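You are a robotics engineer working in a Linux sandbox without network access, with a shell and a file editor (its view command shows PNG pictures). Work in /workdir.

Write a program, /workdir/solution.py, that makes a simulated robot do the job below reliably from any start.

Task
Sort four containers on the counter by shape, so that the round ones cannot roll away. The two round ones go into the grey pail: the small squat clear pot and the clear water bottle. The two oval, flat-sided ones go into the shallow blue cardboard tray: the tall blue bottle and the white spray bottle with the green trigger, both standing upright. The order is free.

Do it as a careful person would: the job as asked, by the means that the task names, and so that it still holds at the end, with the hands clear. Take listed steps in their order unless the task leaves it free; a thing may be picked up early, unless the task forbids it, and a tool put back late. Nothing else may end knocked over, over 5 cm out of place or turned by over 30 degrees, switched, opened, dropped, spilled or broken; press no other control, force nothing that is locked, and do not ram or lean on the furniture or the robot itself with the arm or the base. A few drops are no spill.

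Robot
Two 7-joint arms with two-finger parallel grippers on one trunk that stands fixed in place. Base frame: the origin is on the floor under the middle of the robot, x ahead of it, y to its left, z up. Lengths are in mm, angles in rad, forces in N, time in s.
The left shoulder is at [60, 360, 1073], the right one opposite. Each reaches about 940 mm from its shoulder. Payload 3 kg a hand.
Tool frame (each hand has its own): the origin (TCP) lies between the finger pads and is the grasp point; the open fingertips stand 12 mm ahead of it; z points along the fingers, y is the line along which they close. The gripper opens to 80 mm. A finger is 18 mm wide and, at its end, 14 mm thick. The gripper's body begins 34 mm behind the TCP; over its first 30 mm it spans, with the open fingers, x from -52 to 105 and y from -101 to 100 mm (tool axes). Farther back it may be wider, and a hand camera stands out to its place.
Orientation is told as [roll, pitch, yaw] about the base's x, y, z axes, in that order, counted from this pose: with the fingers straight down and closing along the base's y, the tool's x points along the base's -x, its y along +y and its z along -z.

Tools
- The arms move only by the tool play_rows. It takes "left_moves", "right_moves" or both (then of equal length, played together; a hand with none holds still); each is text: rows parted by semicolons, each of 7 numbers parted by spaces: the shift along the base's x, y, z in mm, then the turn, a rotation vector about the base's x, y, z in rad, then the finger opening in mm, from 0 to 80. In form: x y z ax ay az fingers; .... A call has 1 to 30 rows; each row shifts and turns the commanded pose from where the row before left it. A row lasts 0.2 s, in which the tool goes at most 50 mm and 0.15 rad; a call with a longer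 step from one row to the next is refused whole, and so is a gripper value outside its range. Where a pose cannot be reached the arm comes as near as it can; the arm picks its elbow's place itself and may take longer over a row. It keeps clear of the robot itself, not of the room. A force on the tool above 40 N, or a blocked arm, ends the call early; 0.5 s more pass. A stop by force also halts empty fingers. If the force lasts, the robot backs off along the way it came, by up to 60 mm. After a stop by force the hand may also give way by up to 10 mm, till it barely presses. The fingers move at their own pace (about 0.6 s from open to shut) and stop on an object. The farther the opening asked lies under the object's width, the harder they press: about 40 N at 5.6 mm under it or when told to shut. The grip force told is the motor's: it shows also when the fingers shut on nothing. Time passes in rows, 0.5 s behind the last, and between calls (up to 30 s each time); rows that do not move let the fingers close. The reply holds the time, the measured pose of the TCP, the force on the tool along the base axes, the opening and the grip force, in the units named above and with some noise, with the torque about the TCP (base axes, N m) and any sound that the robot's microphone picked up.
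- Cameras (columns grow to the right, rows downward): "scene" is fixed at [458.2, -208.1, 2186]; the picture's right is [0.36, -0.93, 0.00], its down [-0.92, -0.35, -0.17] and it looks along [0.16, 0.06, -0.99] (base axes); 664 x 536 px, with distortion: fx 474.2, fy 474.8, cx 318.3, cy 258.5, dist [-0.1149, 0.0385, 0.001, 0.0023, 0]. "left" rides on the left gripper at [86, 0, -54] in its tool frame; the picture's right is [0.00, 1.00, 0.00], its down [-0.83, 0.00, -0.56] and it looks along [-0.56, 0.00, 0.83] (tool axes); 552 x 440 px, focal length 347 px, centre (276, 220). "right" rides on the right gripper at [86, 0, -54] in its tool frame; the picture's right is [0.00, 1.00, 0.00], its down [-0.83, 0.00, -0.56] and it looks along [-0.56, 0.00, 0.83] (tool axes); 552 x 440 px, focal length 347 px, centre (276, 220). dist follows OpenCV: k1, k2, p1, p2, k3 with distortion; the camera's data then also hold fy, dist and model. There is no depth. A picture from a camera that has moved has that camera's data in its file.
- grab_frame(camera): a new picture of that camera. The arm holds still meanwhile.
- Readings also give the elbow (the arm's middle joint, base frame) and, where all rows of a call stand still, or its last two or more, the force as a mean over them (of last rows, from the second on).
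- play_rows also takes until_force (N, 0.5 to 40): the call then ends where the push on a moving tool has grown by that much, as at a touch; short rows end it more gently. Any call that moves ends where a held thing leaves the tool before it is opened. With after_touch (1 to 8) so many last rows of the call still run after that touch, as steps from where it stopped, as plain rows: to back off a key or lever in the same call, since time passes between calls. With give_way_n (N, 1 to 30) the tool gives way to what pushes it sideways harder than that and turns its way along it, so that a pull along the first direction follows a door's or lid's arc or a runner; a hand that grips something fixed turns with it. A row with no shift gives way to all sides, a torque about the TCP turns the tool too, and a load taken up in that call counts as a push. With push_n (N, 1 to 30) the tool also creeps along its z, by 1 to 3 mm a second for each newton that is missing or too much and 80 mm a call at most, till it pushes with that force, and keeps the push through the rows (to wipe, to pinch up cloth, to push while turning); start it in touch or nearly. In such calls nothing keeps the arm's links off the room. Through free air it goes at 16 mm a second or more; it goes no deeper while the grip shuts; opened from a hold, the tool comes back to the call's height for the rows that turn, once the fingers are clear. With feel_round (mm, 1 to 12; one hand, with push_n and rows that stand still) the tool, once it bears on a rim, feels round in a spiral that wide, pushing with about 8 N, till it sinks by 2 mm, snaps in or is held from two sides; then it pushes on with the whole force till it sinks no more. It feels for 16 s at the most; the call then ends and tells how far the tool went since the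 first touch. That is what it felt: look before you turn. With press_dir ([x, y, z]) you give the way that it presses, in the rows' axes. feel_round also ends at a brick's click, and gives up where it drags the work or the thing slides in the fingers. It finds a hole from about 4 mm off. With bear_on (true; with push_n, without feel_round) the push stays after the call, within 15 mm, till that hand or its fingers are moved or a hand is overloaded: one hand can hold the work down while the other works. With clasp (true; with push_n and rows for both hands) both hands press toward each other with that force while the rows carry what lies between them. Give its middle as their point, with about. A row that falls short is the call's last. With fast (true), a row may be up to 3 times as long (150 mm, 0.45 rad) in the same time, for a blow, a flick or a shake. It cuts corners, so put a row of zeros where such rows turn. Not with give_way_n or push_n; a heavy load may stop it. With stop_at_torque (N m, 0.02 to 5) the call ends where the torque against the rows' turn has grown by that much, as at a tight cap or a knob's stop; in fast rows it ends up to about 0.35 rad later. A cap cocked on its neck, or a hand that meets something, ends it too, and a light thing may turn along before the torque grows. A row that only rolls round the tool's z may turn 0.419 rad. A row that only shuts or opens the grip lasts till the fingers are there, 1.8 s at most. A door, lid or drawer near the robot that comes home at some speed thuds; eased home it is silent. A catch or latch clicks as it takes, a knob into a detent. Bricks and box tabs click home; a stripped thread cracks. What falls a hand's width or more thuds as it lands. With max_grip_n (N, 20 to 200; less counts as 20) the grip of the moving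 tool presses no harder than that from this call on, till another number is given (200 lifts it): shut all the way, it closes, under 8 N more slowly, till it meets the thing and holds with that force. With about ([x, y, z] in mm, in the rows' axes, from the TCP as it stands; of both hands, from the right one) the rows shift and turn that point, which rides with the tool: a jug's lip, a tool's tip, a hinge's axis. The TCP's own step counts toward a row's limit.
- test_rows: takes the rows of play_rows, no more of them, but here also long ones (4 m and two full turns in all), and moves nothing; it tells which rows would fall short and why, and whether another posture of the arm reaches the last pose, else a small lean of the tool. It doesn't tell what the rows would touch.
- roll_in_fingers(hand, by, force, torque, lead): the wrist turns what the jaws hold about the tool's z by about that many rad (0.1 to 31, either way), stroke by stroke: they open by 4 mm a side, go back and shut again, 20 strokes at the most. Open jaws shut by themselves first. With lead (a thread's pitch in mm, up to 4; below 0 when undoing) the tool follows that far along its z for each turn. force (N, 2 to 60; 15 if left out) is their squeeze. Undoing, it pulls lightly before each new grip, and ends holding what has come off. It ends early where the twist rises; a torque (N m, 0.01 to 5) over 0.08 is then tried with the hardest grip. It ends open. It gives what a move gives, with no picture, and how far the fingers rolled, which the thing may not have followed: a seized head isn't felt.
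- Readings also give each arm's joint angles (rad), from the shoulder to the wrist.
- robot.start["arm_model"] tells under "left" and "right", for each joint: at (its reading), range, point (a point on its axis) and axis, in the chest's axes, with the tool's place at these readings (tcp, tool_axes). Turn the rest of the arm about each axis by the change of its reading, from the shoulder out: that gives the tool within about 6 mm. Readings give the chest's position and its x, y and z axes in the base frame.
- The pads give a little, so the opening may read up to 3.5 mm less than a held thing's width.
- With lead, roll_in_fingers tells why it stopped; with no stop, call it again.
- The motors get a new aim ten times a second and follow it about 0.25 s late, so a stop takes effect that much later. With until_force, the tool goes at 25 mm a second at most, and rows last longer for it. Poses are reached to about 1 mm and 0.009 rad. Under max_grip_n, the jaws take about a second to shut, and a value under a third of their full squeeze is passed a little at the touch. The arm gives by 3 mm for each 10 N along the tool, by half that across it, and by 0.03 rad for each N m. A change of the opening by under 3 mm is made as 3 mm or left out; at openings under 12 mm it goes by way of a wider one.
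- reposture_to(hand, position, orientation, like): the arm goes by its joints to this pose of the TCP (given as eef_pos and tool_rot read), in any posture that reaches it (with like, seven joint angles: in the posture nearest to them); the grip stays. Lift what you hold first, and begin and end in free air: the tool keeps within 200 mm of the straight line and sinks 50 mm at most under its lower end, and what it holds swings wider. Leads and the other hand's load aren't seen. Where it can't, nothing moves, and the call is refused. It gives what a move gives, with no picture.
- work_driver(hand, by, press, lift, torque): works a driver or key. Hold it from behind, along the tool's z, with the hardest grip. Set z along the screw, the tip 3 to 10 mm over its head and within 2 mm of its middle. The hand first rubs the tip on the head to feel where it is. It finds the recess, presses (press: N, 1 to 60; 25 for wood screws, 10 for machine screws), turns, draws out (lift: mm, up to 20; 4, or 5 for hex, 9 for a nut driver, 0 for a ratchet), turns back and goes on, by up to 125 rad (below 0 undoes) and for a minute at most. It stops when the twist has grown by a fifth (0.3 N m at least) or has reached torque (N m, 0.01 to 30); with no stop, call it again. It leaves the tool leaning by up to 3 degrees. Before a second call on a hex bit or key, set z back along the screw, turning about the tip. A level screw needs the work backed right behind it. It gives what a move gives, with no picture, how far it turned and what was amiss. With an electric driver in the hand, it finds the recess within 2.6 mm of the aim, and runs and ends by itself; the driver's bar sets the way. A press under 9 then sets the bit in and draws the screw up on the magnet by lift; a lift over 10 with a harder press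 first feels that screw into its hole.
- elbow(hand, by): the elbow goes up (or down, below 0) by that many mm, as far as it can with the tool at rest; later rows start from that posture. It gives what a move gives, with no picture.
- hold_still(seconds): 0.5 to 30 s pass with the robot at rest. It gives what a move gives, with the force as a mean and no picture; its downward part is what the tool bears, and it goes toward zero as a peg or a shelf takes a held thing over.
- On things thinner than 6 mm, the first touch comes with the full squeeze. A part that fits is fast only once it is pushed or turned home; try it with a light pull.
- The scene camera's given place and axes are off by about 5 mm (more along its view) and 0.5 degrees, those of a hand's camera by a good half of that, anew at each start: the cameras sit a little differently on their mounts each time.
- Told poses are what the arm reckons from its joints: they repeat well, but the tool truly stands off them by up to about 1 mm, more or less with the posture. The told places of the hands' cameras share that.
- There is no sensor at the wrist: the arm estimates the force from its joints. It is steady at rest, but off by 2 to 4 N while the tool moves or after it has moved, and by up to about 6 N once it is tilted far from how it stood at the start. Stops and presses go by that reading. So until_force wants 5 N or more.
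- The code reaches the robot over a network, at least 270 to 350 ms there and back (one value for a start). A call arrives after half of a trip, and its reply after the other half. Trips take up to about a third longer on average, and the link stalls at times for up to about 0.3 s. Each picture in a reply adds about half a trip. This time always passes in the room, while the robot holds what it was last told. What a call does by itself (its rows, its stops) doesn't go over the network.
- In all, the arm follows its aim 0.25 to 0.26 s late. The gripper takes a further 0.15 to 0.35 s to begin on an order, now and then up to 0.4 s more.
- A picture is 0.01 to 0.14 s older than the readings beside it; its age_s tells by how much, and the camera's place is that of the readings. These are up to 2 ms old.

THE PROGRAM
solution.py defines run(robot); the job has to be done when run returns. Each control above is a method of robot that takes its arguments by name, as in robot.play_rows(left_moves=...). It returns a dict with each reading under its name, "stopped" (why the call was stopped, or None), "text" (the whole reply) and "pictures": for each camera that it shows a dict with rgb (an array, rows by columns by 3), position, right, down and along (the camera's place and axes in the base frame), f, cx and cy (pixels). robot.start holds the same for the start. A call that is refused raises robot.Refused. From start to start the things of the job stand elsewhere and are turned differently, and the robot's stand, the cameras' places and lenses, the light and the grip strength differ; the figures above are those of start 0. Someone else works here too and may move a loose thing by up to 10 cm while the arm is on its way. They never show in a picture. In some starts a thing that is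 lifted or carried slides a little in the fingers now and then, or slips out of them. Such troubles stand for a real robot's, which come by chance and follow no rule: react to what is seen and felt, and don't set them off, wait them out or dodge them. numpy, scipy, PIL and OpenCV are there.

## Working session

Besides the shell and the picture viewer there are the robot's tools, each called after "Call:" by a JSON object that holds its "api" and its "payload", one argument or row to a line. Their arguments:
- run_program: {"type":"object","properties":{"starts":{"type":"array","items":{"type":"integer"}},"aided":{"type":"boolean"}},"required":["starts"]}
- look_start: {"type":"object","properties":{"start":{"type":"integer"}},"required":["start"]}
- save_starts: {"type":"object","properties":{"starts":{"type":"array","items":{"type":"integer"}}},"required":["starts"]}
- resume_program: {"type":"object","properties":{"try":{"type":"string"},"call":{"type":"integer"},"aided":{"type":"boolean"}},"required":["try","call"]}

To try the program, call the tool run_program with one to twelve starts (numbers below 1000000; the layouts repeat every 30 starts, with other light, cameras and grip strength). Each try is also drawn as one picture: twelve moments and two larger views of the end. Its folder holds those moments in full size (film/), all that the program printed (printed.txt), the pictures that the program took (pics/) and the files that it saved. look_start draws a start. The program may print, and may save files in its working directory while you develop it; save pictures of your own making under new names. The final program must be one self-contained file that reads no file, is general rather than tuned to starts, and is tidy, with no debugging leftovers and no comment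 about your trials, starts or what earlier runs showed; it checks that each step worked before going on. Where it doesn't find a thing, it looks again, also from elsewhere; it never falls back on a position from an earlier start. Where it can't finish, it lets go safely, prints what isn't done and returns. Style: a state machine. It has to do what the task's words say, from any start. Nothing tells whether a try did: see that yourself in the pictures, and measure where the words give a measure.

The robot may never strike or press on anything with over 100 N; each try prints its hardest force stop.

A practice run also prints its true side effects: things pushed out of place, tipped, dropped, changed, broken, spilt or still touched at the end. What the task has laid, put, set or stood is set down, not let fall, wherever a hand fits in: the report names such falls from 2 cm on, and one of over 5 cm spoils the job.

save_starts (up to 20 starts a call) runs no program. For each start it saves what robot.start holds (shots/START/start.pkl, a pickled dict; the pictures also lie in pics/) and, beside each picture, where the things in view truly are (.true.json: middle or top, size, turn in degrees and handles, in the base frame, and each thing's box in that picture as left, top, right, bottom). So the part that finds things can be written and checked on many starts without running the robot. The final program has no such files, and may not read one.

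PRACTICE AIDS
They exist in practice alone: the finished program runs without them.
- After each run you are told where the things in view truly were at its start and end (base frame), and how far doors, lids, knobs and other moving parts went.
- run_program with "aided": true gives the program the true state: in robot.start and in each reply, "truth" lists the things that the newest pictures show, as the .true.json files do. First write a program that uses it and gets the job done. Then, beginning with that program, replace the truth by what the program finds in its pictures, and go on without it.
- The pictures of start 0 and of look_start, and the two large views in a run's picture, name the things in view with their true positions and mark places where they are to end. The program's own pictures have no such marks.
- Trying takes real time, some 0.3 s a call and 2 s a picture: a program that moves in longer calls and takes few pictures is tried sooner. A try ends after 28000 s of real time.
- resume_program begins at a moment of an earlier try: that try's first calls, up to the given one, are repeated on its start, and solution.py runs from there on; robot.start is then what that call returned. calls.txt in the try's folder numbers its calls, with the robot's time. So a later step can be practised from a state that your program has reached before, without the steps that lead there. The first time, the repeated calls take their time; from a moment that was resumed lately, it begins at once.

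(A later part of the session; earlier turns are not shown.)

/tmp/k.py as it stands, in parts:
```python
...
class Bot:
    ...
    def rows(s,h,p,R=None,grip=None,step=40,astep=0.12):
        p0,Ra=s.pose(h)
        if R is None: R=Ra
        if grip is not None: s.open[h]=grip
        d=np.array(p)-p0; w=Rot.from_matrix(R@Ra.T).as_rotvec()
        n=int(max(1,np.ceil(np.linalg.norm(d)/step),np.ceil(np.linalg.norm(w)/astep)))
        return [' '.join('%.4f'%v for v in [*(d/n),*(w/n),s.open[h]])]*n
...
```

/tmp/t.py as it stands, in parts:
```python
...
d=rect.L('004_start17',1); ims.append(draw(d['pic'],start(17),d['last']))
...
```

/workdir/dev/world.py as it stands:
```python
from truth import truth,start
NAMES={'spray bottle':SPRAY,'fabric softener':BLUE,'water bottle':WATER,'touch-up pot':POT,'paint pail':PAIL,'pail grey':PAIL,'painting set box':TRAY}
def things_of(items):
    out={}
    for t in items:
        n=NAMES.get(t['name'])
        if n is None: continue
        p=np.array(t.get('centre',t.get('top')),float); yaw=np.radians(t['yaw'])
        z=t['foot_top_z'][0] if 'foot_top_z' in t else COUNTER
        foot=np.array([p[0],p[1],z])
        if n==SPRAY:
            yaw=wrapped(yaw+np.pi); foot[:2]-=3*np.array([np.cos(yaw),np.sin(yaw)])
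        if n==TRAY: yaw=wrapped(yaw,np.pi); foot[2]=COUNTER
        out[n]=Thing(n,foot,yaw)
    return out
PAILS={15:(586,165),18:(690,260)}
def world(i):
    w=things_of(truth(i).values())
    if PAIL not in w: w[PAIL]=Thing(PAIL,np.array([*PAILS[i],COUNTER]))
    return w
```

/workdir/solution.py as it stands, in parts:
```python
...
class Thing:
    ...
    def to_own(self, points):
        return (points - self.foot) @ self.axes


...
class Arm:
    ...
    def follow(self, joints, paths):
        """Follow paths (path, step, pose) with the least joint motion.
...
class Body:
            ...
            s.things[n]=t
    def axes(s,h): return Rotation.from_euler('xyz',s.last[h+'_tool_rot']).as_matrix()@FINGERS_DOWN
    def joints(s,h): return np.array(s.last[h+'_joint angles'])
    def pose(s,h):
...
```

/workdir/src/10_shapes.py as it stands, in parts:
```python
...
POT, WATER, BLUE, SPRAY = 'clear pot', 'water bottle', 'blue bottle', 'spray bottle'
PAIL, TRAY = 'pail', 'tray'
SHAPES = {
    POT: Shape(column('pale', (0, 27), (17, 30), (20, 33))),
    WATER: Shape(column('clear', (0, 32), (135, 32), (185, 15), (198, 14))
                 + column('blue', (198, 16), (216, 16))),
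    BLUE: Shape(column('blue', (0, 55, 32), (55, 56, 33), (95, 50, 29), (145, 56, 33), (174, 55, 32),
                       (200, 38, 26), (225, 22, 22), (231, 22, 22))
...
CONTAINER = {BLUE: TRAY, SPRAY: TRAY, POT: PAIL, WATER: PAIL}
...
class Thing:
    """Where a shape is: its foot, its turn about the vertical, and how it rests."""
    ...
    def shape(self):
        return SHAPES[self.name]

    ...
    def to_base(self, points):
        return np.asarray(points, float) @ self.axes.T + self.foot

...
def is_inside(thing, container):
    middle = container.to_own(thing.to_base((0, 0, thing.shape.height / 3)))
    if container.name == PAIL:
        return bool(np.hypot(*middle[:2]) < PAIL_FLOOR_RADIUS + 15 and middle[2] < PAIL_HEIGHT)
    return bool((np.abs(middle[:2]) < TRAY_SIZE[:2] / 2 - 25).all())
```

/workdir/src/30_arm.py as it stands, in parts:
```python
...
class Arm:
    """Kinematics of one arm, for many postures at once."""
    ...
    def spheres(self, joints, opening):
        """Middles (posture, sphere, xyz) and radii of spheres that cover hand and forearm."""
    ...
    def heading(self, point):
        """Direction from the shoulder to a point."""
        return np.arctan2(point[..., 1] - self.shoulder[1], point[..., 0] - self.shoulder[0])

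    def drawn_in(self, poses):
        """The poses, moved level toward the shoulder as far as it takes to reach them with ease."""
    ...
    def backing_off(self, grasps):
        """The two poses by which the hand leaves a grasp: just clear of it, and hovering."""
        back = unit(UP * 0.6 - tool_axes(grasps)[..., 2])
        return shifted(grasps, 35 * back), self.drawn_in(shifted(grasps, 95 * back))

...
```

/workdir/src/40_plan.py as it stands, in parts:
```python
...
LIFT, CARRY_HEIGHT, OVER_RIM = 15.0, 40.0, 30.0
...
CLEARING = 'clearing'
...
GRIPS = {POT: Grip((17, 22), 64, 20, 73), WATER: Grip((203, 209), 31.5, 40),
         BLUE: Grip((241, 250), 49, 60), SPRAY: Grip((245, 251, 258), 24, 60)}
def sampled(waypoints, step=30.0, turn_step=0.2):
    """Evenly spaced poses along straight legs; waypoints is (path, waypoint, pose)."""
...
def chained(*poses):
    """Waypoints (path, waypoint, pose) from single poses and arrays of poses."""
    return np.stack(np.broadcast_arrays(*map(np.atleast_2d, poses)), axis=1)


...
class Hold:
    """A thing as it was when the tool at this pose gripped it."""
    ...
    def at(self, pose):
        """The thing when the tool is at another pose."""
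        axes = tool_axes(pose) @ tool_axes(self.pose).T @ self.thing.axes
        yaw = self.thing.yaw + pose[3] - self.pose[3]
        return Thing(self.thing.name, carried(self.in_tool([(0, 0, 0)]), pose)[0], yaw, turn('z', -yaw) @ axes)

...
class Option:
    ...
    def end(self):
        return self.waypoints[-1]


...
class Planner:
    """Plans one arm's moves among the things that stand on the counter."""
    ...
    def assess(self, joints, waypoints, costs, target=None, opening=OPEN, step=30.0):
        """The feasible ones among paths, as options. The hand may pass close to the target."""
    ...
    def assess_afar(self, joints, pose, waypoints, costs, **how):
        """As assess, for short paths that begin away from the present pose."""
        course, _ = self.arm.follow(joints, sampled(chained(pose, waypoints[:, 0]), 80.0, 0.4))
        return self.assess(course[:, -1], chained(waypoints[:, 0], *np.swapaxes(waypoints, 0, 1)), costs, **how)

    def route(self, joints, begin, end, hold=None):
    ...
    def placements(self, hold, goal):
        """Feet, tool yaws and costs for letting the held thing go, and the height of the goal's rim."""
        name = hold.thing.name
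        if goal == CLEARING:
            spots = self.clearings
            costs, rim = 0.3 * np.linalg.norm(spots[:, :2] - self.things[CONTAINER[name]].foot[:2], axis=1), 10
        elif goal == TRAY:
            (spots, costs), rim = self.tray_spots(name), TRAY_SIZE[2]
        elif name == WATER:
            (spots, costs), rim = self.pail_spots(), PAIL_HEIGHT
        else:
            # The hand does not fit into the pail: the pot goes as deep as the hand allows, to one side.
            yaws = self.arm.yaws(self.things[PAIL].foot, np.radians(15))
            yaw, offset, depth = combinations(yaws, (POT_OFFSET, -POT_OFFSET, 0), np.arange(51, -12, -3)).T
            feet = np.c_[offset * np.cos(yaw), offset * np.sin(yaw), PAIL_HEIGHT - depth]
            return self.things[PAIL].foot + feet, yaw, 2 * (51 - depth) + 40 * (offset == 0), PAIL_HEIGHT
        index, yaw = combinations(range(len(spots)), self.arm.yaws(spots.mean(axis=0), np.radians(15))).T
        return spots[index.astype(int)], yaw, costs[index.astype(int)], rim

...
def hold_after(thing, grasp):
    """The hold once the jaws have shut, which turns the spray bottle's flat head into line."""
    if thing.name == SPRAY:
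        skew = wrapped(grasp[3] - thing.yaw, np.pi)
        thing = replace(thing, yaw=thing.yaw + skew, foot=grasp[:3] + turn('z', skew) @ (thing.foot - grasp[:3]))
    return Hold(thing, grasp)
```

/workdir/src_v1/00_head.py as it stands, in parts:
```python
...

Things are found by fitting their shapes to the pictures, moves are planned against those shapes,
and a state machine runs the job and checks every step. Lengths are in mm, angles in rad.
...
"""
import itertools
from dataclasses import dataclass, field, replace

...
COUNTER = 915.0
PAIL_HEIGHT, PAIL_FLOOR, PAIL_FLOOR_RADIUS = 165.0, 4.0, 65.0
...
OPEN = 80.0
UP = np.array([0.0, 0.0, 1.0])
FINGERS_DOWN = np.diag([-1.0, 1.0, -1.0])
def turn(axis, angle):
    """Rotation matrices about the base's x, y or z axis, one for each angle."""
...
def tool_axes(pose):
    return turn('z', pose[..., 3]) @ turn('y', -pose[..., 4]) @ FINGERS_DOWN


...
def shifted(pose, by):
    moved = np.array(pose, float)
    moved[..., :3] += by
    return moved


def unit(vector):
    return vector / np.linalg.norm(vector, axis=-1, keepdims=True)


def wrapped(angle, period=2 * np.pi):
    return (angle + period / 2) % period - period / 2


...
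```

View /workdir/view/m1.png

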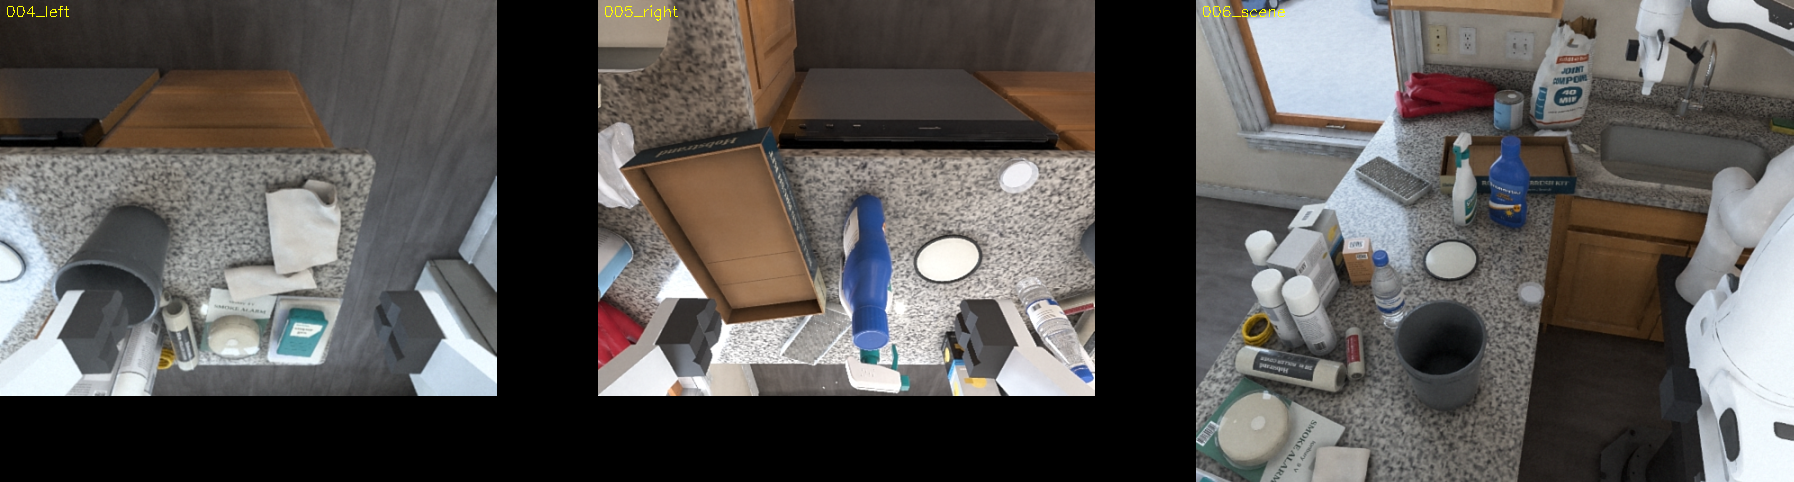

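```bash
cd /workdir; cat > src/50_hand.py <<'E'
# ---------------------------------------------------------------- hands

FREE_STEP, LOADED_STEP, CLOSE_STEP, TOUCH_STEP = 40.0, 20.0, 10.0, 3.0
TOUCH_FORCE, BUMP_FORCE = 5.0, 8.0


class Hand:
    """One arm of the robot with its gripper."""

    def __init__(self, robot, side):
        self.robot, self.side, self.arm = robot, side, Arm(side, robot.start)
        self.readings, self.last_yaw, self.asked_opening = robot.start, 0.0, OPEN

    def reading(self, name):
        return np.array(self.readings[f'{self.side}_{name}'])

    @property
    def joints(self):
        return self.reading('joint angles')

    @property
    def opening(self):
        return float(self.reading('opening'))

    @property
    def axes(self):
        return Rotation.from_euler('xyz', self.reading('tool_rot')).as_matrix() @ FINGERS_DOWN

    @property
    def pose(self):
        across, fingers = self.axes.T[1:]
        yaw = self.last_yaw + wrapped(np.arctan2(-across[0], across[1]) - self.last_yaw)
        ahead, _, up = turn('z', -yaw) @ fingers
        return np.array([*self.reading('eef_pos'), yaw, np.arctan2(ahead, -up)])

    def play(self, rows, **options):
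        text = ';'.join(' '.join(f'{value:.4f}' for value in (*row, self.asked_opening)) for row in rows)
        self.readings = self.robot.play_rows(**{f'{self.side}_moves': text}, **options)

    def move(self, waypoints, step=FREE_STEP, **options):
        """Go through the waypoints in straight legs. Tells whether the hand got to the last one."""
        poses = sampled(chained(self.pose, *waypoints), step, min(step / 300, 0.11))[0]
        for part in np.array_split(poses, (len(poses) + 29) // 30):
            places = np.vstack([self.reading('eef_pos'), part[:, :3]])
            axes = np.concatenate([self.axes[None], tool_axes(part)])
            turns = Rotation.from_matrix(axes[1:] @ np.swapaxes(axes[:-1], 1, 2)).as_rotvec()
            self.play(np.c_[np.diff(places, axis=0), turns], **options)
            stopped = self.readings['stopped']
            self.last_yaw = part[len(part) // 2 if stopped else -1, 3]
            if stopped:
                return False
        return self.is_at(poses[-1], 12.0)

    def is_at(self, pose, tolerance):
        return bool(np.linalg.norm((self.pose - pose) * (1, 1, 1, 100, 100)) < tolerance)

    def grip(self, opening, **options):
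        self.asked_opening = opening
        self.play([np.zeros(6)], **options)

    def holds(self, name):
        return self.asked_opening == 0 and -7 < self.opening - GRIPS[name].width < 5


E
cat > src/60_job.py <<'E'
# ---------------------------------------------------------------- the job

TRIES, RETRIES = 5, 4
# Places to look from, for the left hand: the first ones are used at once, the others when a thing is missing.
FIRST_VIEWPOINTS = np.array([(370, 400, 1370, 0.3, 0.05)])
OTHER_VIEWPOINTS = np.array([(450, 120, 1400, -0.25, 0.0), (640, 300, 1370, -1.2, 0.0),
                             (620, 80, 1370, 0.0, -0.3), (420, 250, 1370, -0.3, -0.35)])


class State(Enum):
    SURVEY = auto()
    CHOOSE = auto()
    APPROACH = auto()
    CLOSE_IN = auto()
    GRIP = auto()
    CARRY = auto()
    SET_DOWN = auto()
    PUT_BACK = auto()
    RELEASE = auto()
    VERIFY = auto()
    WITHDRAW = auto()
    FINISH = auto()


@dataclass
class Task:
    """One try at bringing a thing to its goal."""
    name: str
    goal: str
    hand: Hand
    pick: Pick
    hold: Hold = None
    origin: np.ndarray = None
    descent: Option = None
    retries: int = 0

    def may_retry(self):
        self.retries += 1
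        return self.retries <= RETRIES


class Job:
    def __init__(self, robot):
        self.robot = robot
        self.hands = [Hand(robot, 'left'), Hand(robot, 'right')]
        self.scene = Scene()
        self.tries = Counter()
        self.clearings = []
        self.task = None

    def run(self):
        state = State.SURVEY
        try:
            while state is not State.FINISH:
                state = getattr(self, state.name.lower())()
        except self.robot.Refused as refusal:
            print(f'Stopping, a move was refused: {refusal}')
            self.let_go_safely()
        self.report()

    # ------------------------------------------------------------ states

    def survey(self):
        """Find everything anew, looking from further places as long as something is missing."""
        if not all([self.go_home(hand) for hand in self.hands]):
            return State.FINISH
        views = [self.look(hand) for hand in self.hands]
        if not self.scene.things:
            views += self.look_from(FIRST_VIEWPOINTS)
        missing = self.scene.take_stock(views)
        for viewpoint in OTHER_VIEWPOINTS:
            if not missing:
                break
            views += self.look_from([viewpoint])
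            missing = self.scene.take_stock(views)
        if POT in missing and PAIL not in missing:
            self.look_into_pail(self.hands[0])
            self.go_home(self.hands[0])
        return State.CHOOSE

    def choose(self):
        """Take the easiest thing next. The pot goes in before the water bottle, which would bar its way."""
        waiting = [name for name in self.waiting() if self.tries[name] < TRIES]
        ready = [name for name in waiting if name != WATER or POT not in waiting]
        self.task = (self.cheapest([name for name in ready if CONTAINER[name] == TRAY])
                     or self.cheapest([name for name in ready if CONTAINER[name] == PAIL])
                     or self.cheapest([name for name in waiting if not self.tries[name, CLEARING]], CLEARING)
                     or self.cheapest([name for name in waiting if name not in ready]))
        if self.task is None:
            return State.FINISH
        self.tries[self.task.name if self.task.goal != CLEARING else (self.task.name, CLEARING)] += 1
        return State.APPROACH

    def approach(self):
        """Hover over the thing and look at it closely; plan anew if it is not where it was."""
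        task, hand = self.task, self.task.hand
        if not hand.move(task.pick.route.waypoints[1:]):
            return State.WITHDRAW
        return State.CLOSE_IN if self.follow_target(10.0) else self.plan_again()

    def close_in(self):
        """Bring the open fingers round the thing in two steps, with a look after each."""
        task, hand = self.task, self.task.hand
        for step, tolerance in ((1, 6.0), (2, 5.0)):
            arrived = hand.move([task.pick.approach.waypoints[step]], CLOSE_STEP, until_force=BUMP_FORCE)
            if not arrived or not self.follow_target(tolerance):
                hand.move(task.pick.approach.waypoints[step - 1::-1], CLOSE_STEP)
                self.scene.track(self.look(hand), task.name)
                return self.plan_again()
        if not hand.is_at(task.pick.approach.end, 2.5):
            hand.move([task.pick.approach.end], CLOSE_STEP, until_force=BUMP_FORCE)
        return State.GRIP

    def grip(self):
        """Shut the fingers, lift the thing a little and see that it hangs well."""
        task, hand = self.task, self.task.hand
        hand.grip(0, max_grip_n=GRIPS[task.name].force)
        if not hand.holds(task.name):
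            return State.WITHDRAW
        task.origin, task.hold = hand.pose, hold_after(self.scene.things[task.name], hand.pose)
        hand.move([shifted(task.origin, CARRY_HEIGHT * UP)], CLOSE_STEP)
        if not hand.holds(task.name):
            return State.WITHDRAW
        return State.PUT_BACK if self.check_hold() > 12 and self.tries[task.name] < TRIES - 1 else State.CARRY

    def carry(self):
        """Take the thing over its goal leg by leg, watching the hold and, in the end, the container."""
        task, hand = self.task, self.task.hand
        delivery = self.planner(hand).delivery(hand.joints, hand.pose, task.hold, task.goal)
        if delivery is None:
            return State.PUT_BACK
        route, task.descent = delivery
        for waypoint in route.waypoints[1:]:
            if hand.is_at(waypoint, 2.5):
                continue
            arrived = hand.move([waypoint], LOADED_STEP)
            if not hand.holds(task.name):
                return State.WITHDRAW
            if not arrived:
                return State.CARRY if task.may_retry() else State.PUT_BACK
            if self.check_hold() > 5:
                return State.CARRY
        if task.goal != CLEARING and self.watch_container() > 8:
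            return State.CARRY if task.may_retry() else State.PUT_BACK
        return State.SET_DOWN

    def set_down(self):
        """Lower the thing by touch; it is let go only if it comes to rest at the height of its place."""
        task, hand = self.task, self.task.hand
        above, place = task.descent.waypoints
        if task.name == POT and task.goal == PAIL:
            hand.move([place], CLOSE_STEP, until_force=BUMP_FORCE)
            height, allowed = hand.pose[2] - place[2], 12.0
        else:
            height, allowed = self.touch_down(place), 32.0 if task.goal == PAIL else 15.0
            if task.goal == PAIL and height > allowed:
                height = self.topple_pot(place)
                allowed = PAIL_HEIGHT / 2 if task.retries else allowed
        if not hand.holds(task.name):
            return State.WITHDRAW
        if -15 < height < allowed:
            return State.RELEASE
        hand.move([above], CLOSE_STEP)
        if not task.may_retry():
            return State.PUT_BACK
        self.check_hold()
        self.watch_container()
        return State.CARRY

    def put_back(self):
        """Set the thing down where it was taken from."""
        task, hand = self.task, self.task.hand
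        place = shifted(task.origin, (task.hold.thing.foot[2] - task.hold.at(task.origin).foot[2]) * UP)
        over = shifted(place, CARRY_HEIGHT * UP)
        if np.linalg.norm(hand.pose[:2] - over[:2]) > 10:
            route = self.planner(hand).route(hand.joints, hand.pose, over, task.hold)
            hand.move(route.waypoints[1:] if route else self.overhead(hand, over), LOADED_STEP)
        self.touch_down(place)
        task.goal = None
        return State.RELEASE

    def release(self):
        task, hand = self.task, self.task.hand
        thing = task.hold.at(hand.pose)
        self.scene.things[task.name] = self.scene.resting(Thing(task.name, thing.foot, thing.yaw))
        if task.goal is not None and not is_inside(task.hold.thing, self.scene.things[CONTAINER[task.name]]):
            self.clearings.append(np.r_[task.origin[:2], COUNTER])
        hand.grip(GRIPS[task.name].release)
        hand.move(hand.arm.backing_off(hand.pose), CLOSE_STEP * 2)
        return State.VERIFY

    def verify(self):
        """See where the thing has come to rest."""
        task, hand = self.task, self.task.hand
        hand.grip(OPEN)
        if task.name == POT and task.goal == PAIL:
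            self.look_into_pail(hand)
        else:
            self.scene.track(self.look(hand), task.name)
        return State.SURVEY

    def withdraw(self):
        """After a miss or a slip: open the empty hand and take it clear."""
        hand = self.task.hand
        hand.grip(OPEN)
        hand.move(hand.arm.backing_off(hand.pose), CLOSE_STEP * 2)
        return State.SURVEY

    # ------------------------------------------------------------ deciding

    def waiting(self):
        return [name for name, container in CONTAINER.items()
                if {name, container} <= set(self.scene.things) and not self.scene.is_sorted(name)]

    def planner(self, hand):
        feet = [thing.foot for name, thing in self.scene.things.items() if name != getattr(self.task, 'name', None)]
        free = [spot for spot in self.clearings if np.linalg.norm(feet - spot, axis=1).min() > 130]
        return Planner(hand.arm, dict(self.scene.things), np.reshape(free, (-1, 3)))

    def cheapest(self, names, goal=None):
        """The cheapest task among these things; the far hand is considered where the near one has it hard."""
        tasks = []
        for name in names:
            for hand in self.hands if CONTAINER[name] == PAIL else self.hands[::-1]:
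                pick = self.planner(hand).pick(hand.joints, hand.pose, name, goal or CONTAINER[name])
                if pick:
                    tasks.append(Task(name, goal or CONTAINER[name], hand, pick))
                    if pick.cost < 100:
                        break
        return min(tasks, key=lambda task: task.pick.cost, default=None)

    def plan_again(self):
        task, hand = self.task, self.task.hand
        if task.name not in self.waiting() or not task.may_retry():
            return State.SURVEY
        task.pick = self.planner(hand).pick(hand.joints, hand.pose, task.name, task.goal)
        return State.APPROACH if task.pick else State.SURVEY

    # ------------------------------------------------------------ looking

    def look(self, hand):
        picture = self.robot.grab_frame(camera=hand.side)['pictures'][hand.side]
        other = self.other(hand)
        return View(picture, hand.opening, other.arm.spheres(other.joints[None], other.opening))

    def look_from(self, viewpoints):
        views = []
        for hand in self.hands:
            for viewpoint in viewpoints:
                if hand.move([hand.arm.drawn_in(viewpoint * (1, hand.arm.sign, 1, hand.arm.sign, 1))]):
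                    views.append(self.look(hand))
            hand.move([hand.arm.home])
        return views

    def look_into_pail(self, hand):
        pail = self.scene.things[PAIL]
        for swing in (0, 0.6, -0.6, 1.2):
            yaw = hand.arm.heading(pail.foot) - hand.arm.sign * swing
            pose = np.r_[pail.foot + turn('z', yaw) @ (35, 0, PAIL_HEIGHT + 135), yaw, -0.15]
            if self.travel(hand, hand.arm.drawn_in(pose)) and self.scene.find_pot_in_pail(self.look(hand)):
                return

    def follow_target(self, tolerance):
        """Look at the target and let the approach follow a small change. Tells whether it still holds."""
        task, hand = self.task, self.task.hand
        before = self.scene.things[task.name]
        if not self.scene.track(self.look(hand), task.name):
            return False
        now = self.scene.things[task.name]
        shift = now.to_base((0, 0, now.shape.height)) - before.to_base((0, 0, now.shape.height))
        turned = abs(wrapped(now.yaw - before.yaw)) * (task.name == SPRAY)
        if np.linalg.norm(shift) > tolerance or turned > 0.2:
            return False
        waypoints = shifted(task.pick.approach.waypoints, shift)
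        task.pick = replace(task.pick, approach=replace(task.pick.approach, waypoints=waypoints))
        return True

    def check_hold(self):
        """See how far the held thing has slid down in the fingers since the last check."""
        task, hand = self.task, self.task.hand
        expected = task.hold.at(hand.pose)
        slide = self.scene.measure_slide(self.look(hand), expected)
        task.hold = Hold(replace(task.hold.thing, foot=task.hold.thing.foot - slide * UP), task.hold.pose)
        return slide

    def watch_container(self):
        """Look at the container with both hands' cameras. Tells how far it is from where it was."""
        task, other = self.task, self.other(self.task.hand)
        before = self.scene.things[task.goal]
        other.move([np.r_[other.arm.home[:3], np.arctan2(*(before.foot - other.arm.home[:3])[1::-1]), 0.3]])
        views = [self.look(hand) for hand in self.hands]
        other.move([other.arm.home])
        self.scene.things[task.name] = task.hold.at(task.hand.pose)
        self.scene.watch(views, task.goal)
        return np.linalg.norm(self.scene.things[task.goal].foot - before.foot)

    # ------------------------------------------------------------ moving

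    def other(self, hand):
        return self.hands[1 - self.hands.index(hand)]

    def overhead(self, hand, pose):
        """Waypoints to a pose that pass above everything."""
        top = max(hand.pose[2], pose[2], 1340.0)
        return [hand.arm.drawn_in(shifted(end, (top - end[2]) * UP)) for end in (hand.pose, pose)] + [pose]

    def travel(self, hand, pose):
        route = self.planner(hand).route(hand.joints, hand.pose, pose)
        return route is not None and hand.move(route.waypoints[1:])

    def go_home(self, hand):
        if hand.is_at(hand.arm.home, 12.0):
            return True
        if self.scene.things and self.travel(hand, hand.arm.home):
            return True
        return hand.move(self.overhead(hand, hand.arm.home))

    def touch_down(self, place):
        """Lower the held thing till it bears on something. Tells how far above the place that is."""
        hand = self.task.hand
        for _ in range(3):
            start = hand.pose[2]
            if start < place[2] + 30 or hand.move([shifted(place, 25 * UP)], CLOSE_STEP, until_force=TOUCH_FORCE):
                hand.move([shifted(place, -20 * UP)], TOUCH_STEP, until_force=TOUCH_FORCE)
            if hand.pose[2] < place[2] + 6 or hand.pose[2] > start - 3 or not hand.holds(self.task.name):
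                break
        return hand.pose[2] - place[2]

    def topple_pot(self, place):
        """The bottle has come down on a pot that stands on edge: draw it over that edge and lower it again."""
        hand = self.task.hand
        inward = self.scene.things[PAIL].foot - self.task.hold.at(place).foot
        inward = unit(inward * (1, 1, 0) + (0.01, 0, 0))
        for angle in (0, 0.8, -0.8):
            start = hand.pose
            hand.move([shifted(start, 25 * turn('z', angle) @ inward), shifted(start, 5 * UP)], TOUCH_STEP * 2)
            height = self.touch_down(place)
            if height < 32 or not hand.holds(self.task.name):
                break
        return height

    def let_go_safely(self):
        for hand in self.hands:
            if hand.asked_opening == 0:
                hand.move([shifted(hand.pose, -300 * UP)], CLOSE_STEP, until_force=TOUCH_FORCE)
                hand.grip(OPEN)
            hand.move([hand.arm.drawn_in(shifted(hand.pose, 100 * UP))], CLOSE_STEP * 2)

    def report(self):
        undone = [name for name in CONTAINER if not self.scene.is_sorted(name)]
        for name in undone:
            unseen = [thing for thing in (name, CONTAINER[name]) if thing not in self.scene.things]
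            reason = f'the {unseen[0]} was not found' if unseen else 'it could not be brought there'
            print(f'Not done: the {name} is not in its place in the {CONTAINER[name]}; {reason}.')
        if not undone:
            print('Done: the pot and the water bottle are in the pail, the two oval bottles stand in the tray.')


def run(robot):
    Job(robot).run()
E
sed -i 's/^import itertools$/import itertools\nfrom collections import Counter/; s/^from dataclasses import dataclass, field, replace$/from dataclasses import dataclass, field, replace\nfrom enum import Enum, auto/' src/00_head.py
python3 - <<'E'
s=open('src/40_plan.py').read()
s=s.replace('''        name = hold.thing.name
        feet, yaws, costs, rim = self.placements(hold, goal)
''','''        name = hold.thing.name
        if goal == CLEARING and not len(self.clearings):
            return []
        feet, yaws, costs, rim = self.placements(hold, goal)
''')
open('src/40_plan.py','w').write(s+'\n\n')
E
cat > dev/truthscene.py <<'E'

# ---- dev: truth stands in for vision
class View:
    def __init__(s,picture,opening,spheres): pass
class Scene:
    def __init__(s): s.things={}
    def take_stock(s,views): s.things.update(TRUE); return set(SHAPES)-set(s.things)
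    def track(s,view,name): s.things.update(TRUE); return True
    def watch(s,views,name): s.things[name]=TRUE[name]
    def find_pot_in_pail(s,view): s.things.update(TRUE); return is_inside(TRUE[POT],TRUE[PAIL])
    def measure_slide(s,view,expected): return expected.foot[2]-TRUE[expected.name].foot[2]
    def resting(s,t): return t
    def is_sorted(s,name):
        return {name,CONTAINER[name]}<=set(s.things) and is_inside(s.things[name],s.things[CONTAINER[name]]) and (CONTAINER[name]==PAIL or s.things[name].upright)
E
cat > dev/log.py <<'E'

# ---- dev: logging
import pickle, time
NAMES={'spray bottle':SPRAY,'fabric softener':BLUE,'water bottle':WATER,'touch-up pot':POT,'paint pail':PAIL,'pail grey':PAIL,'painting set box':TRAY}
TRUE={}; RAW={}; LOG=open('log.txt','w'); EVENTS=[]
def log(*a): print(*a,file=LOG,flush=True)
def note(o):
    for t in o.get('truth',[]):
        n=NAMES.get(t['name'])
        if n is None or (n==TRAY and 'centre' in t): continue
        p=np.array(t.get('centre',t.get('top')),float); yaw=np.radians(t['yaw']); tilt=t.get('tilt',0)
        foot=np.array([p[0],p[1],t['foot_top_z'][0] if 'foot_top_z' in t else COUNTER])
        if n==SPRAY: yaw=wrapped(yaw+np.pi); foot[:2]-=3*np.array([np.cos(yaw),np.sin(yaw)])
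        if n==TRAY: yaw=wrapped(yaw,np.pi)
        if n==PAIL: foot[2]=COUNTER
        if n==POT and tilt>45: foot[2]=p[2]
        new=Thing(n,foot,yaw,turn('y',np.radians(tilt)) if tilt>12 else np.eye(3)); old=TRUE.get(n)
        if old is not None and (np.linalg.norm(old.foot-new.foot)>3 or old.upright!=new.upright): log('      truth',n,np.round(old.foot),'->',np.round(new.foot),'yaw',round(np.degrees(yaw)),'tilt',tilt)
        TRUE[n]=new; RAW[n]=t
class Spy:
    def __init__(s,r): s.r=r; s.start=r.start; s.Refused=r.Refused; note(r.start); s.n=0; s.calls=0; s.job=None; s.state=''; s.t=0
    def play_rows(s,**k):
        o=s.r.play_rows(**k); s.calls+=1; h='left' if 'left_moves' in k else 'right'; s.t=o['t']
        log('   %d t%.0f'%(s.calls,o['t']),h,o[h+'_eef_pos'],'F',o[h+'_force'],'o',o[h+'_opening'],o[h+'_finger_force'],(o['stopped'] or '')[:90],o.get('heard') or '')
        if o['stopped'] and 'as much as was asked' not in o['stopped']: EVENTS.append('t%.0f %s %s'%(o['t'],s.state,o['stopped'][25:70]))
        note(o); return o
    def grab_frame(s,camera):
        o=s.r.grab_frame(camera=camera); s.calls+=1; note(o); j=s.job; h=[x for x in j.hands if x.side==camera][0]; ot=j.other(h)
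        pic=dict(o['pictures'][camera]); pic['rgb']=cv2.imencode('.png',pic['rgb'])[1]
        pack=lambda d:{n:(t.foot,t.yaw,t.rest) for n,t in d.items()}
        pickle.dump(dict(pic=pic,side=camera,opening=h.opening,pose=h.pose,spheres=ot.arm.spheres(ot.joints[None],ot.opening),state=s.state,call=s.calls,
            name=getattr(j.task,'name',None),truth=pack(TRUE),raw=dict(RAW),belief=pack(j.scene.things)),open('look_%03d.pkl'%s.n,'wb')); log('   %d look'%s.calls,s.n,camera); s.n+=1
        return o
def errors(j):
    out=''
    for n,t in j.scene.things.items():
        if n in TRUE: out+=' %s %.0f'%(n[:2],np.linalg.norm((t.foot-TRUE[n].foot)[:2]))+('/%.0f'%np.degrees(wrapped(t.yaw-TRUE[n].yaw,2*np.pi if n==SPRAY else np.pi)) if n in (SPRAY,BLUE,TRAY) else '')
        else: out+=' %s %s%s'%(n[:2],np.round(t.foot),'' if t.upright else ' lying')
    return out
def run(robot):
    spy=Spy(robot); job=spy.job=Job(spy); trace=[]
    for st in State:
        def wrap(f,nm):
            def g():
                spy.state=nm; t=time.process_time(); log(nm,getattr(job.task,'name',''),getattr(job.task,'goal','')); r=f()
                log('  ->',r.name,'cpu %.1f'%(time.process_time()-t),errors(job))
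                if nm=='choose' and job.task: trace.append(' | '+job.task.name[:2]+job.task.hand.side[0].upper()+'%.0f '%job.task.pick.cost); log('  grasp',np.round(job.task.pick.approach.end,2))
                elif nm!='survey': trace.append({'approach':'a','close_in':'c','grip':'g','carry':'y','set_down':'d','put_back':'P','release':'r','verify':'v','withdraw':'W'}.get(nm,''))
                return r
            return g
        if st is not State.FINISH: setattr(job,st.name.lower(),wrap(getattr(job,st.name.lower()),st.name.lower()))
    job.run()
    print(''.join(trace),EVENTS)
    if POT in RAW and WATER in RAW and PAIL in TRUE: print({n[:2]:(np.round(np.array(RAW[n]['centre'])-TRUE[PAIL].foot).tolist(),RAW[n]['tilt']) for n in (POT,WATER)})
E
cat > build.sh <<'E'
#!/bin/sh
# build.sh final|log|truth
cd /workdir
case $1 in
 truth) cat src/00_head.py src/10_shapes.py src/30_arm.py src/40_plan.py dev/truthscene.py src/50_hand.py src/60_job.py dev/log.py > solution.py;;
 log) cat src/*.py dev/log.py > solution.py;;
 final) cat src/*.py > solution.py;;
esac
python3 -c "import runpy,os;os.chdir('/tmp');runpy.run_path('/workdir/solution.py')"
E
chmod +x build.sh; ./build.sh truth
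```

```text
(no output)
```

Call:
{"api": "run_program", "payload": {
  "starts": [2,4,6,10],
  "aided": true
}}

```text
start 2: the program crashed; ended at 51 s after 30 calls; force stops 0; side effects: fabric softener/cap is still touched; picture: runs/015_start2/film.png
truly, at the start (base frame, mm): spray bottle middle [929.0, -276.0, 1050.0], turned -160.0 degrees; painting set box top [655.0, -600.0, 918.0], turned -169.0 degrees; fabric softener middle [541.0, -334.0, 1046.0], turned -87.0 degrees; touch-up pot middle [668.0, 49.0, 925.0], turned -11.0 degrees; water bottle middle [550.0, 12.0, 1021.0], turned -153.0 degrees; lid middle [550.0, 12.0, 1125.0], turned -153.0 degrees; lid middle [541.0, -334.0, 1163.0], turned -87.0 degrees; paint pail middle [571.0, 297.0, 998.0], turned 141.0 degrees
truly, at the end (base frame, mm): spray bottle middle [929.0, -276.0, 1050.0], turned -160.0 degrees; fabric softener middle [734.0, -585.0, 1144.0], turned -82.0 degrees; touch-up pot middle [668.0, 49.0, 925.0], turned -11.0 degrees; water bottle middle [550.0, 12.0, 1021.0], turned -153.0 degrees; lid middle [734.0, -585.0, 1261.0], turned -82.0 degrees; cardboard insert middle [655.0, -600.0, 935.0], turned -169.0 degrees; painting set box middle [655.0, -600.0, 949.0], turned -169.0 degrees; spray bottle trigger middle [964.0, -264.0, 1140.0], turned to -0.0 degrees (shut 0.0, open 20.0); paint can middle [700.0, -915.0, 974.0], turned -140.0 degrees; vent register middle [1010.0, -475.0, 926.0], turned -28.0 degrees; paint pail middle [571.0, 297.0, 998.0], turned 141.0 degrees
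truly, parts that move: spray bottle trigger turns from 0 (shut) to 20 (open) degrees: -0 at the start, -0 to -0 on the way, -0 at the end
Traceback (most recent call last):
  File "solution.py", line 1068, in run
    job.run()
    ~~~~~~~^^
  File "solution.py", line 711, in run
    state = getattr(self, state.name.lower())()
  File "solution.py", line 1061, in g
    spy.state=nm; t=time.process_time(); log(nm,getattr(job.task,'name',''),getattr(job.task,'goal','')); r=f()
                                                                                                            ~^^
  File "solution.py", line 806, in set_down
    above, place = task.descent.waypoints
    ^^^^^^^^^^^^
ValueError: too many values to unpack (expected 2)

start 4: the program crashed; ended at 54 s after 30 calls; force stops 0; side effects: fabric softener/cap is still touched; picture: runs/015_start4/film.png
truly, at the start (base frame, mm): spray bottle middle [893.0, -235.0, 1050.0], turned -173.0 degrees; painting set box top [655.0, -650.0, 918.0], turned -169.0 degrees; fabric softener middle [570.0, -257.0, 1046.0], turned -121.0 degrees; touch-up pot middle [576.0, -32.0, 925.0], turned 164.0 degrees; pail grey top [595.0, 249.0, 919.0], turned 8.0 degrees; water bottle middle [755.0, -77.0, 1021.0], turned 96.0 degrees; lid middle [570.0, -257.0, 1163.0], turned -121.0 degrees; lid middle [755.0, -77.0, 1125.0], turned 96.0 degrees; paint pail middle [595.0, 249.0, 998.0], turned 8.0 degrees
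truly, at the end (base frame, mm): spray bottle middle [893.0, -235.0, 1050.0], turned -173.0 degrees; fabric softener middle [716.0, -638.0, 1144.0], turned -129.0 degrees; touch-up pot middle [576.0, -32.0, 925.0], turned 164.0 degrees; water bottle middle [755.0, -77.0, 1021.0], turned 96.0 degrees; lid middle [715.0, -639.0, 1261.0], turned -129.0 degrees; cardboard insert middle [655.0, -650.0, 935.0], turned -169.0 degrees; painting set box middle [655.0, -650.0, 949.0], turned -169.0 degrees; paint can middle [700.0, -965.0, 974.0], turned -140.0 degrees; crumpled shrink wrap middle [510.0, -866.0, 929.0], its own corners [[424.0, -805.0, 921.0], [452.0, -940.0, 923.0], [579.0, -919.0, 917.0], [562.0, -801.0, 915.0]], 47% lying open
truly, parts that move: spray bottle trigger turns from 0 (shut) to 20 (open) degrees: -0 at the start, -0 to -0 on the way, -0 at the end
Traceback (most recent call last):
  File "solution.py", line 1068, in run
    job.run()
    ~~~~~~~^^
  File "solution.py", line 711, in run
    state = getattr(self, state.name.lower())()
  File "solution.py", line 1061, in g
    spy.state=nm; t=time.process_time(); log(nm,getattr(job.task,'name',''),getattr(job.task,'goal','')); r=f()
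                                                                                                            ~^^
  File "solution.py", line 806, in set_down
    above, place = task.descent.waypoints
    ^^^^^^^^^^^^
ValueError: too many values to unpack (expected 2)

start 6: the program crashed; ended at 76 s after 42 calls; force stops 0; side effects: fabric softener/cap is still touched; picture: runs/015_start6/film.png
truly, at the start (base frame, mm): spray bottle middle [788.0, -355.0, 1050.0], turned -94.0 degrees; painting set box top [705.0, -600.0, 918.0], turned -169.0 degrees; fabric softener middle [664.0, -364.0, 1046.0], turned 163.0 degrees; touch-up pot middle [562.0, -91.0, 925.0], turned 103.0 degrees; water bottle middle [870.0, 37.0, 1021.0], turned -154.0 degrees; lid middle [664.0, -364.0, 1163.0], turned 163.0 degrees; spray bottle trigger middle [791.0, -318.0, 1140.0], turned to -0.0 degrees (shut 0.0, open 20.0)
truly, at the end (base frame, mm): spray bottle middle [788.0, -355.0, 1050.0], turned -94.0 degrees; fabric softener middle [802.0, -580.0, 1145.0], turned 158.0 degrees; touch-up pot middle [562.0, -91.0, 925.0], turned 103.0 degrees; water bottle middle [870.0, 37.0, 1021.0], turned -154.0 degrees; lid middle [803.0, -581.0, 1262.0], turned 158.0 degrees; spray bottle trigger middle [791.0, -318.0, 1140.0], turned to -0.0 degrees (shut 0.0, open 20.0); cardboard insert middle [705.0, -600.0, 935.0], turned -169.0 degrees; painting set box middle [705.0, -600.0, 949.0], turned -169.0 degrees; vent register middle [1060.0, -475.0, 926.0], turned -28.0 degrees; paint can middle [750.0, -915.0, 974.0], turned -140.0 degrees
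truly, parts that move: spray bottle trigger turns from 0 (shut) to 20 (open) degrees: -0 at the start, -0 to -0 on the way, -0 at the end
Traceback (most recent call last):
  File "solution.py", line 1068, in run
    job.run()
    ~~~~~~~^^
  File "solution.py", line 711, in run
    state = getattr(self, state.name.lower())()
  File "solution.py", line 1061, in g
    spy.state=nm; t=time.process_time(); log(nm,getattr(job.task,'name',''),getattr(job.task,'goal','')); r=f()
                                                                                                            ~^^
  File "solution.py", line 806, in set_down
    above, place = task.descent.waypoints
    ^^^^^^^^^^^^
ValueError: too many values to unpack (expected 2)

start 10: the program crashed; ended at 55 s after 30 calls; force stops 0; side effects: fabric softener/cap is still touched; picture: runs/015_start10/film.png
truly, at the start (base frame, mm): spray bottle middle [974.0, -208.0, 1050.0], turned 22.0 degrees; painting set box top [705.0, -550.0, 918.0], turned -169.0 degrees; fabric softener middle [603.0, -241.0, 1046.0], turned 131.0 degrees; touch-up pot middle [779.0, 64.0, 925.0], turned 84.0 degrees; water bottle middle [918.0, 82.0, 1021.0], turned -146.0 degrees; lid middle [603.0, -241.0, 1163.0], turned 131.0 degrees; paint pail middle [641.0, 108.0, 998.0], turned 4.0 degrees
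truly, at the end (base frame, mm): spray bottle middle [974.0, -208.0, 1050.0], turned 22.0 degrees; painting set box top [705.0, -550.0, 918.0], turned -169.0 degrees; fabric softener middle [745.0, -542.0, 1144.0], turned 133.0 degrees; touch-up pot middle [779.0, 64.0, 925.0], turned 84.0 degrees; water bottle middle [918.0, 82.0, 1021.0], turned -146.0 degrees; lid middle [745.0, -543.0, 1262.0], turned 133.0 degrees; cardboard insert middle [705.0, -550.0, 935.0], turned -169.0 degrees; painting set box middle [705.0, -550.0, 949.0], turned -169.0 degrees; spray bottle trigger middle [940.0, -222.0, 1140.0], turned to -0.0 degrees (shut 0.0, open 20.0); paint can middle [750.0, -865.0, 974.0], turned -140.0 degrees; crumpled shrink wrap middle [560.0, -766.0, 929.0], its own corners [[474.0, -705.0, 921.0], [502.0, -840.0, 923.0], [629.0, -819.0, 917.0], [612.0, -701.0, 915.0]], 47% lying open
truly, parts that move: spray bottle trigger turns from 0 (shut) to 20 (open) degrees: -0 at the start, -0 to -0 on the way, -0 at the end
Traceback (most recent call last):
  File "solution.py", line 1068, in run
    job.run()
    ~~~~~~~^^
  File "solution.py", line 711, in run
    state = getattr(self, state.name.lower())()
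  File "solution.py", line 1061, in g
    spy.state=nm; t=time.process_time(); log(nm,getattr(job.task,'name',''),getattr(job.task,'goal','')); r=f()
                                                                                                            ~^^
  File "solution.py", line 806, in set_down
    above, place = task.descent.waypoints
    ^^^^^^^^^^^^
ValueError: too many values to unpack (expected 2)
```

```bash
cd /workdir; python3 - <<'E'
s=open('src/40_plan.py').read()
s=s.replace('''        return self.assess(course[:, -1], chained(waypoints[:, 0], *np.swapaxes(waypoints, 0, 1)), costs, **how)
''','''        options = self.assess(course[:, -1], np.hstack([waypoints[:, :1], waypoints]), costs, **how)
        return [replace(option, waypoints=option.waypoints[1:]) for option in options]
''')
open('src/40_plan.py','w').write(s)
E
cat > dev/mock.py <<'E'
"""kinematic mock robot for smoke tests of the truth build: python3 dev/mock.py start [seed]"""
import sys,os,runpy,numpy as np
sys.path.insert(0,'/workdir/dev'); from truth import truth,start
from scipy.spatial.transform import Rotation
os.makedirs('/tmp/mock',exist_ok=True); os.chdir('/tmp/mock')
G=runpy.run_path('/workdir/solution.py'); globals().update({k:v for k,v in G.items() if not k.startswith('__')})
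exec(open('/workdir/dev/world.py').read())
PAILS[6]=(715,190)
INV={SPRAY:'spray bottle',BLUE:'fabric softener',WATER:'water bottle',POT:'touch-up pot',PAIL:'paint pail',TRAY:'painting set box'}
class Mock:
    class Refused(Exception): pass
    def __init__(s,i,rng=None):
        s.r=dict(start(i)); s.w=world(i); s.arms={h:Arm(h,s.r) for h in('left','right')}; s.held={}; s.rng=rng
        if rng is not None: s.shuffle()
        s.r['truth']=s.truth(); s.start=dict(s.r)
    def shuffle(s):
        n=s.rng.choice([POT,WATER,BLUE,SPRAY]); R={POT:33,WATER:32,BLUE:56,SPRAY:56,PAIL:82}
        while True:
            a=s.rng.uniform(0,7); f=s.w[n].foot+s.rng.uniform(50,100)*np.array([np.cos(a),np.sin(a),0])
            if all(np.linalg.norm(f-s.w[m].foot)>R[n]+R[m]+15 for m in R if m!=n) and abs(s.w[TRAY].to_own(f)[1])>110+R[n]+10 and s.w[TRAY].foot[0]-170+R[n]<f[0]<1000: break
        print('moved',n,np.round(s.w[n].foot),np.round(f)); s.w[n]=replace(s.w[n],foot=f)
    def truth(s):
        out=[]
        for n,t in s.w.items():
            if n==TRAY: out.append(dict(name=INV[n],top=list(t.foot),yaw=np.degrees(t.yaw))); continue
            p=t.foot+(3*t.axes[:,0] if n==SPRAY else 0)
            out.append(dict(name=INV[n],centre=list(p),yaw=np.degrees(t.yaw+np.pi*(n==SPRAY)),tilt=0,foot_top_z=[t.foot[2],0]))
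        return out
    def ground(s,t): return COUNTER+(4 if is_inside(t,s.w[PAIL]) else 37 if is_inside(t,s.w[TRAY]) else 0)
    def play_rows(s,left_moves=None,right_moves=None,until_force=None,max_grip_n=None):
        h='left' if left_moves else 'right'; rows=np.array([r.split() for r in (left_moves or right_moves).split(';')],float); r=s.r=dict(s.r); r['stopped']=None
        if len(rows)>30 or np.linalg.norm(rows[:,:3],axis=1).max()>50 or np.linalg.norm(rows[:,3:6],axis=1).max()>0.15: raise s.Refused('rows')
        p=np.array(r[h+'_eef_pos']); R=Rotation.from_euler('xyz',r[h+'_tool_rot']); q=np.array(r[h+'_joint angles'])
        for row in rows:
            p=p+row[:3]; R=Rotation.from_rotvec(row[3:6])*R; A=R.as_matrix()@FINGERS_DOWN
            yaw=np.arctan2(-A[0,1],A[1,1]); z=turn('z',-yaw)@A[:,2]; pose=np.array([*p,yaw,np.arctan2(z[0],-z[2])])
            c,room=s.arms[h].follow(q,np.array([[pose,pose]])); q=c[0,-1]
            if room[0]<0: print('   OUT OF REACH',h,np.round(pose,2),room)
            if row[6]>0:
                if h in s.held: t=s.w[s.held.pop(h).thing.name]; s.w[t.name]=replace(t,foot=np.r_[t.foot[:2],s.ground(t)])
                r[h+'_opening']=row[6]
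            elif h not in s.held:
                r[h+'_opening']=0
                for n in CONTAINER:
                    if np.linalg.norm(s.w[n].to_base((0,0,GRIPS[n].heights[0]))-p)<32: s.held[h]=hold_after(s.w[n],pose); r[h+'_opening']=GRIPS[n].width
            if h in s.held:
                t=s.held[h].at(pose); s.w[t.name]=t
                if until_force and t.foot[2]<s.ground(t): r['stopped']='as much as was asked'; break
        r.update({h+'_eef_pos':np.round(p,1).tolist(),h+'_tool_rot':R.as_euler('xyz').tolist(),h+'_joint angles':q.tolist(),'truth':s.truth(),'t':r['t']+0.2*len(rows)+0.8})
        return r
    def grab_frame(s,camera): return dict(pictures={camera:dict(rgb=np.zeros((2,2,3),np.uint8))},truth=s.truth())
for a in sys.argv[1:]:
    i,*seed=map(int,a.split(':')); print('==',a,flush=True); TRUE.clear(); G['run'](Mock(i,np.random.default_rng(seed[0]) if seed else None))
E
./build.sh truth; OMP_NUM_THREADS=1 python3 dev/mock.py 2 10
```

```text
== 2
Done: the pot and the water bottle are in the pail, the two oval bottles stand in the tray.
 | blR12 acgydrv | spR39 acgydrv | clL88 acgydrv | waL17 acgydrv []
{'cl': ([15.0, 25.0, 4.0], 0), 'wa': ([-18.0, -31.0, 4.0], 0)}
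== 10
Done: the pot and the water bottle are in the pail, the two oval bottles stand in the tray.
 | blR33 acgydrv | spR207 acgydrv | clR195 acgydrv | waL48 acgydrv []
{'cl': ([-9.0, 28.0, 4.0], 0), 'wa': ([-0.0, -36.0, 4.0], 0)}
```

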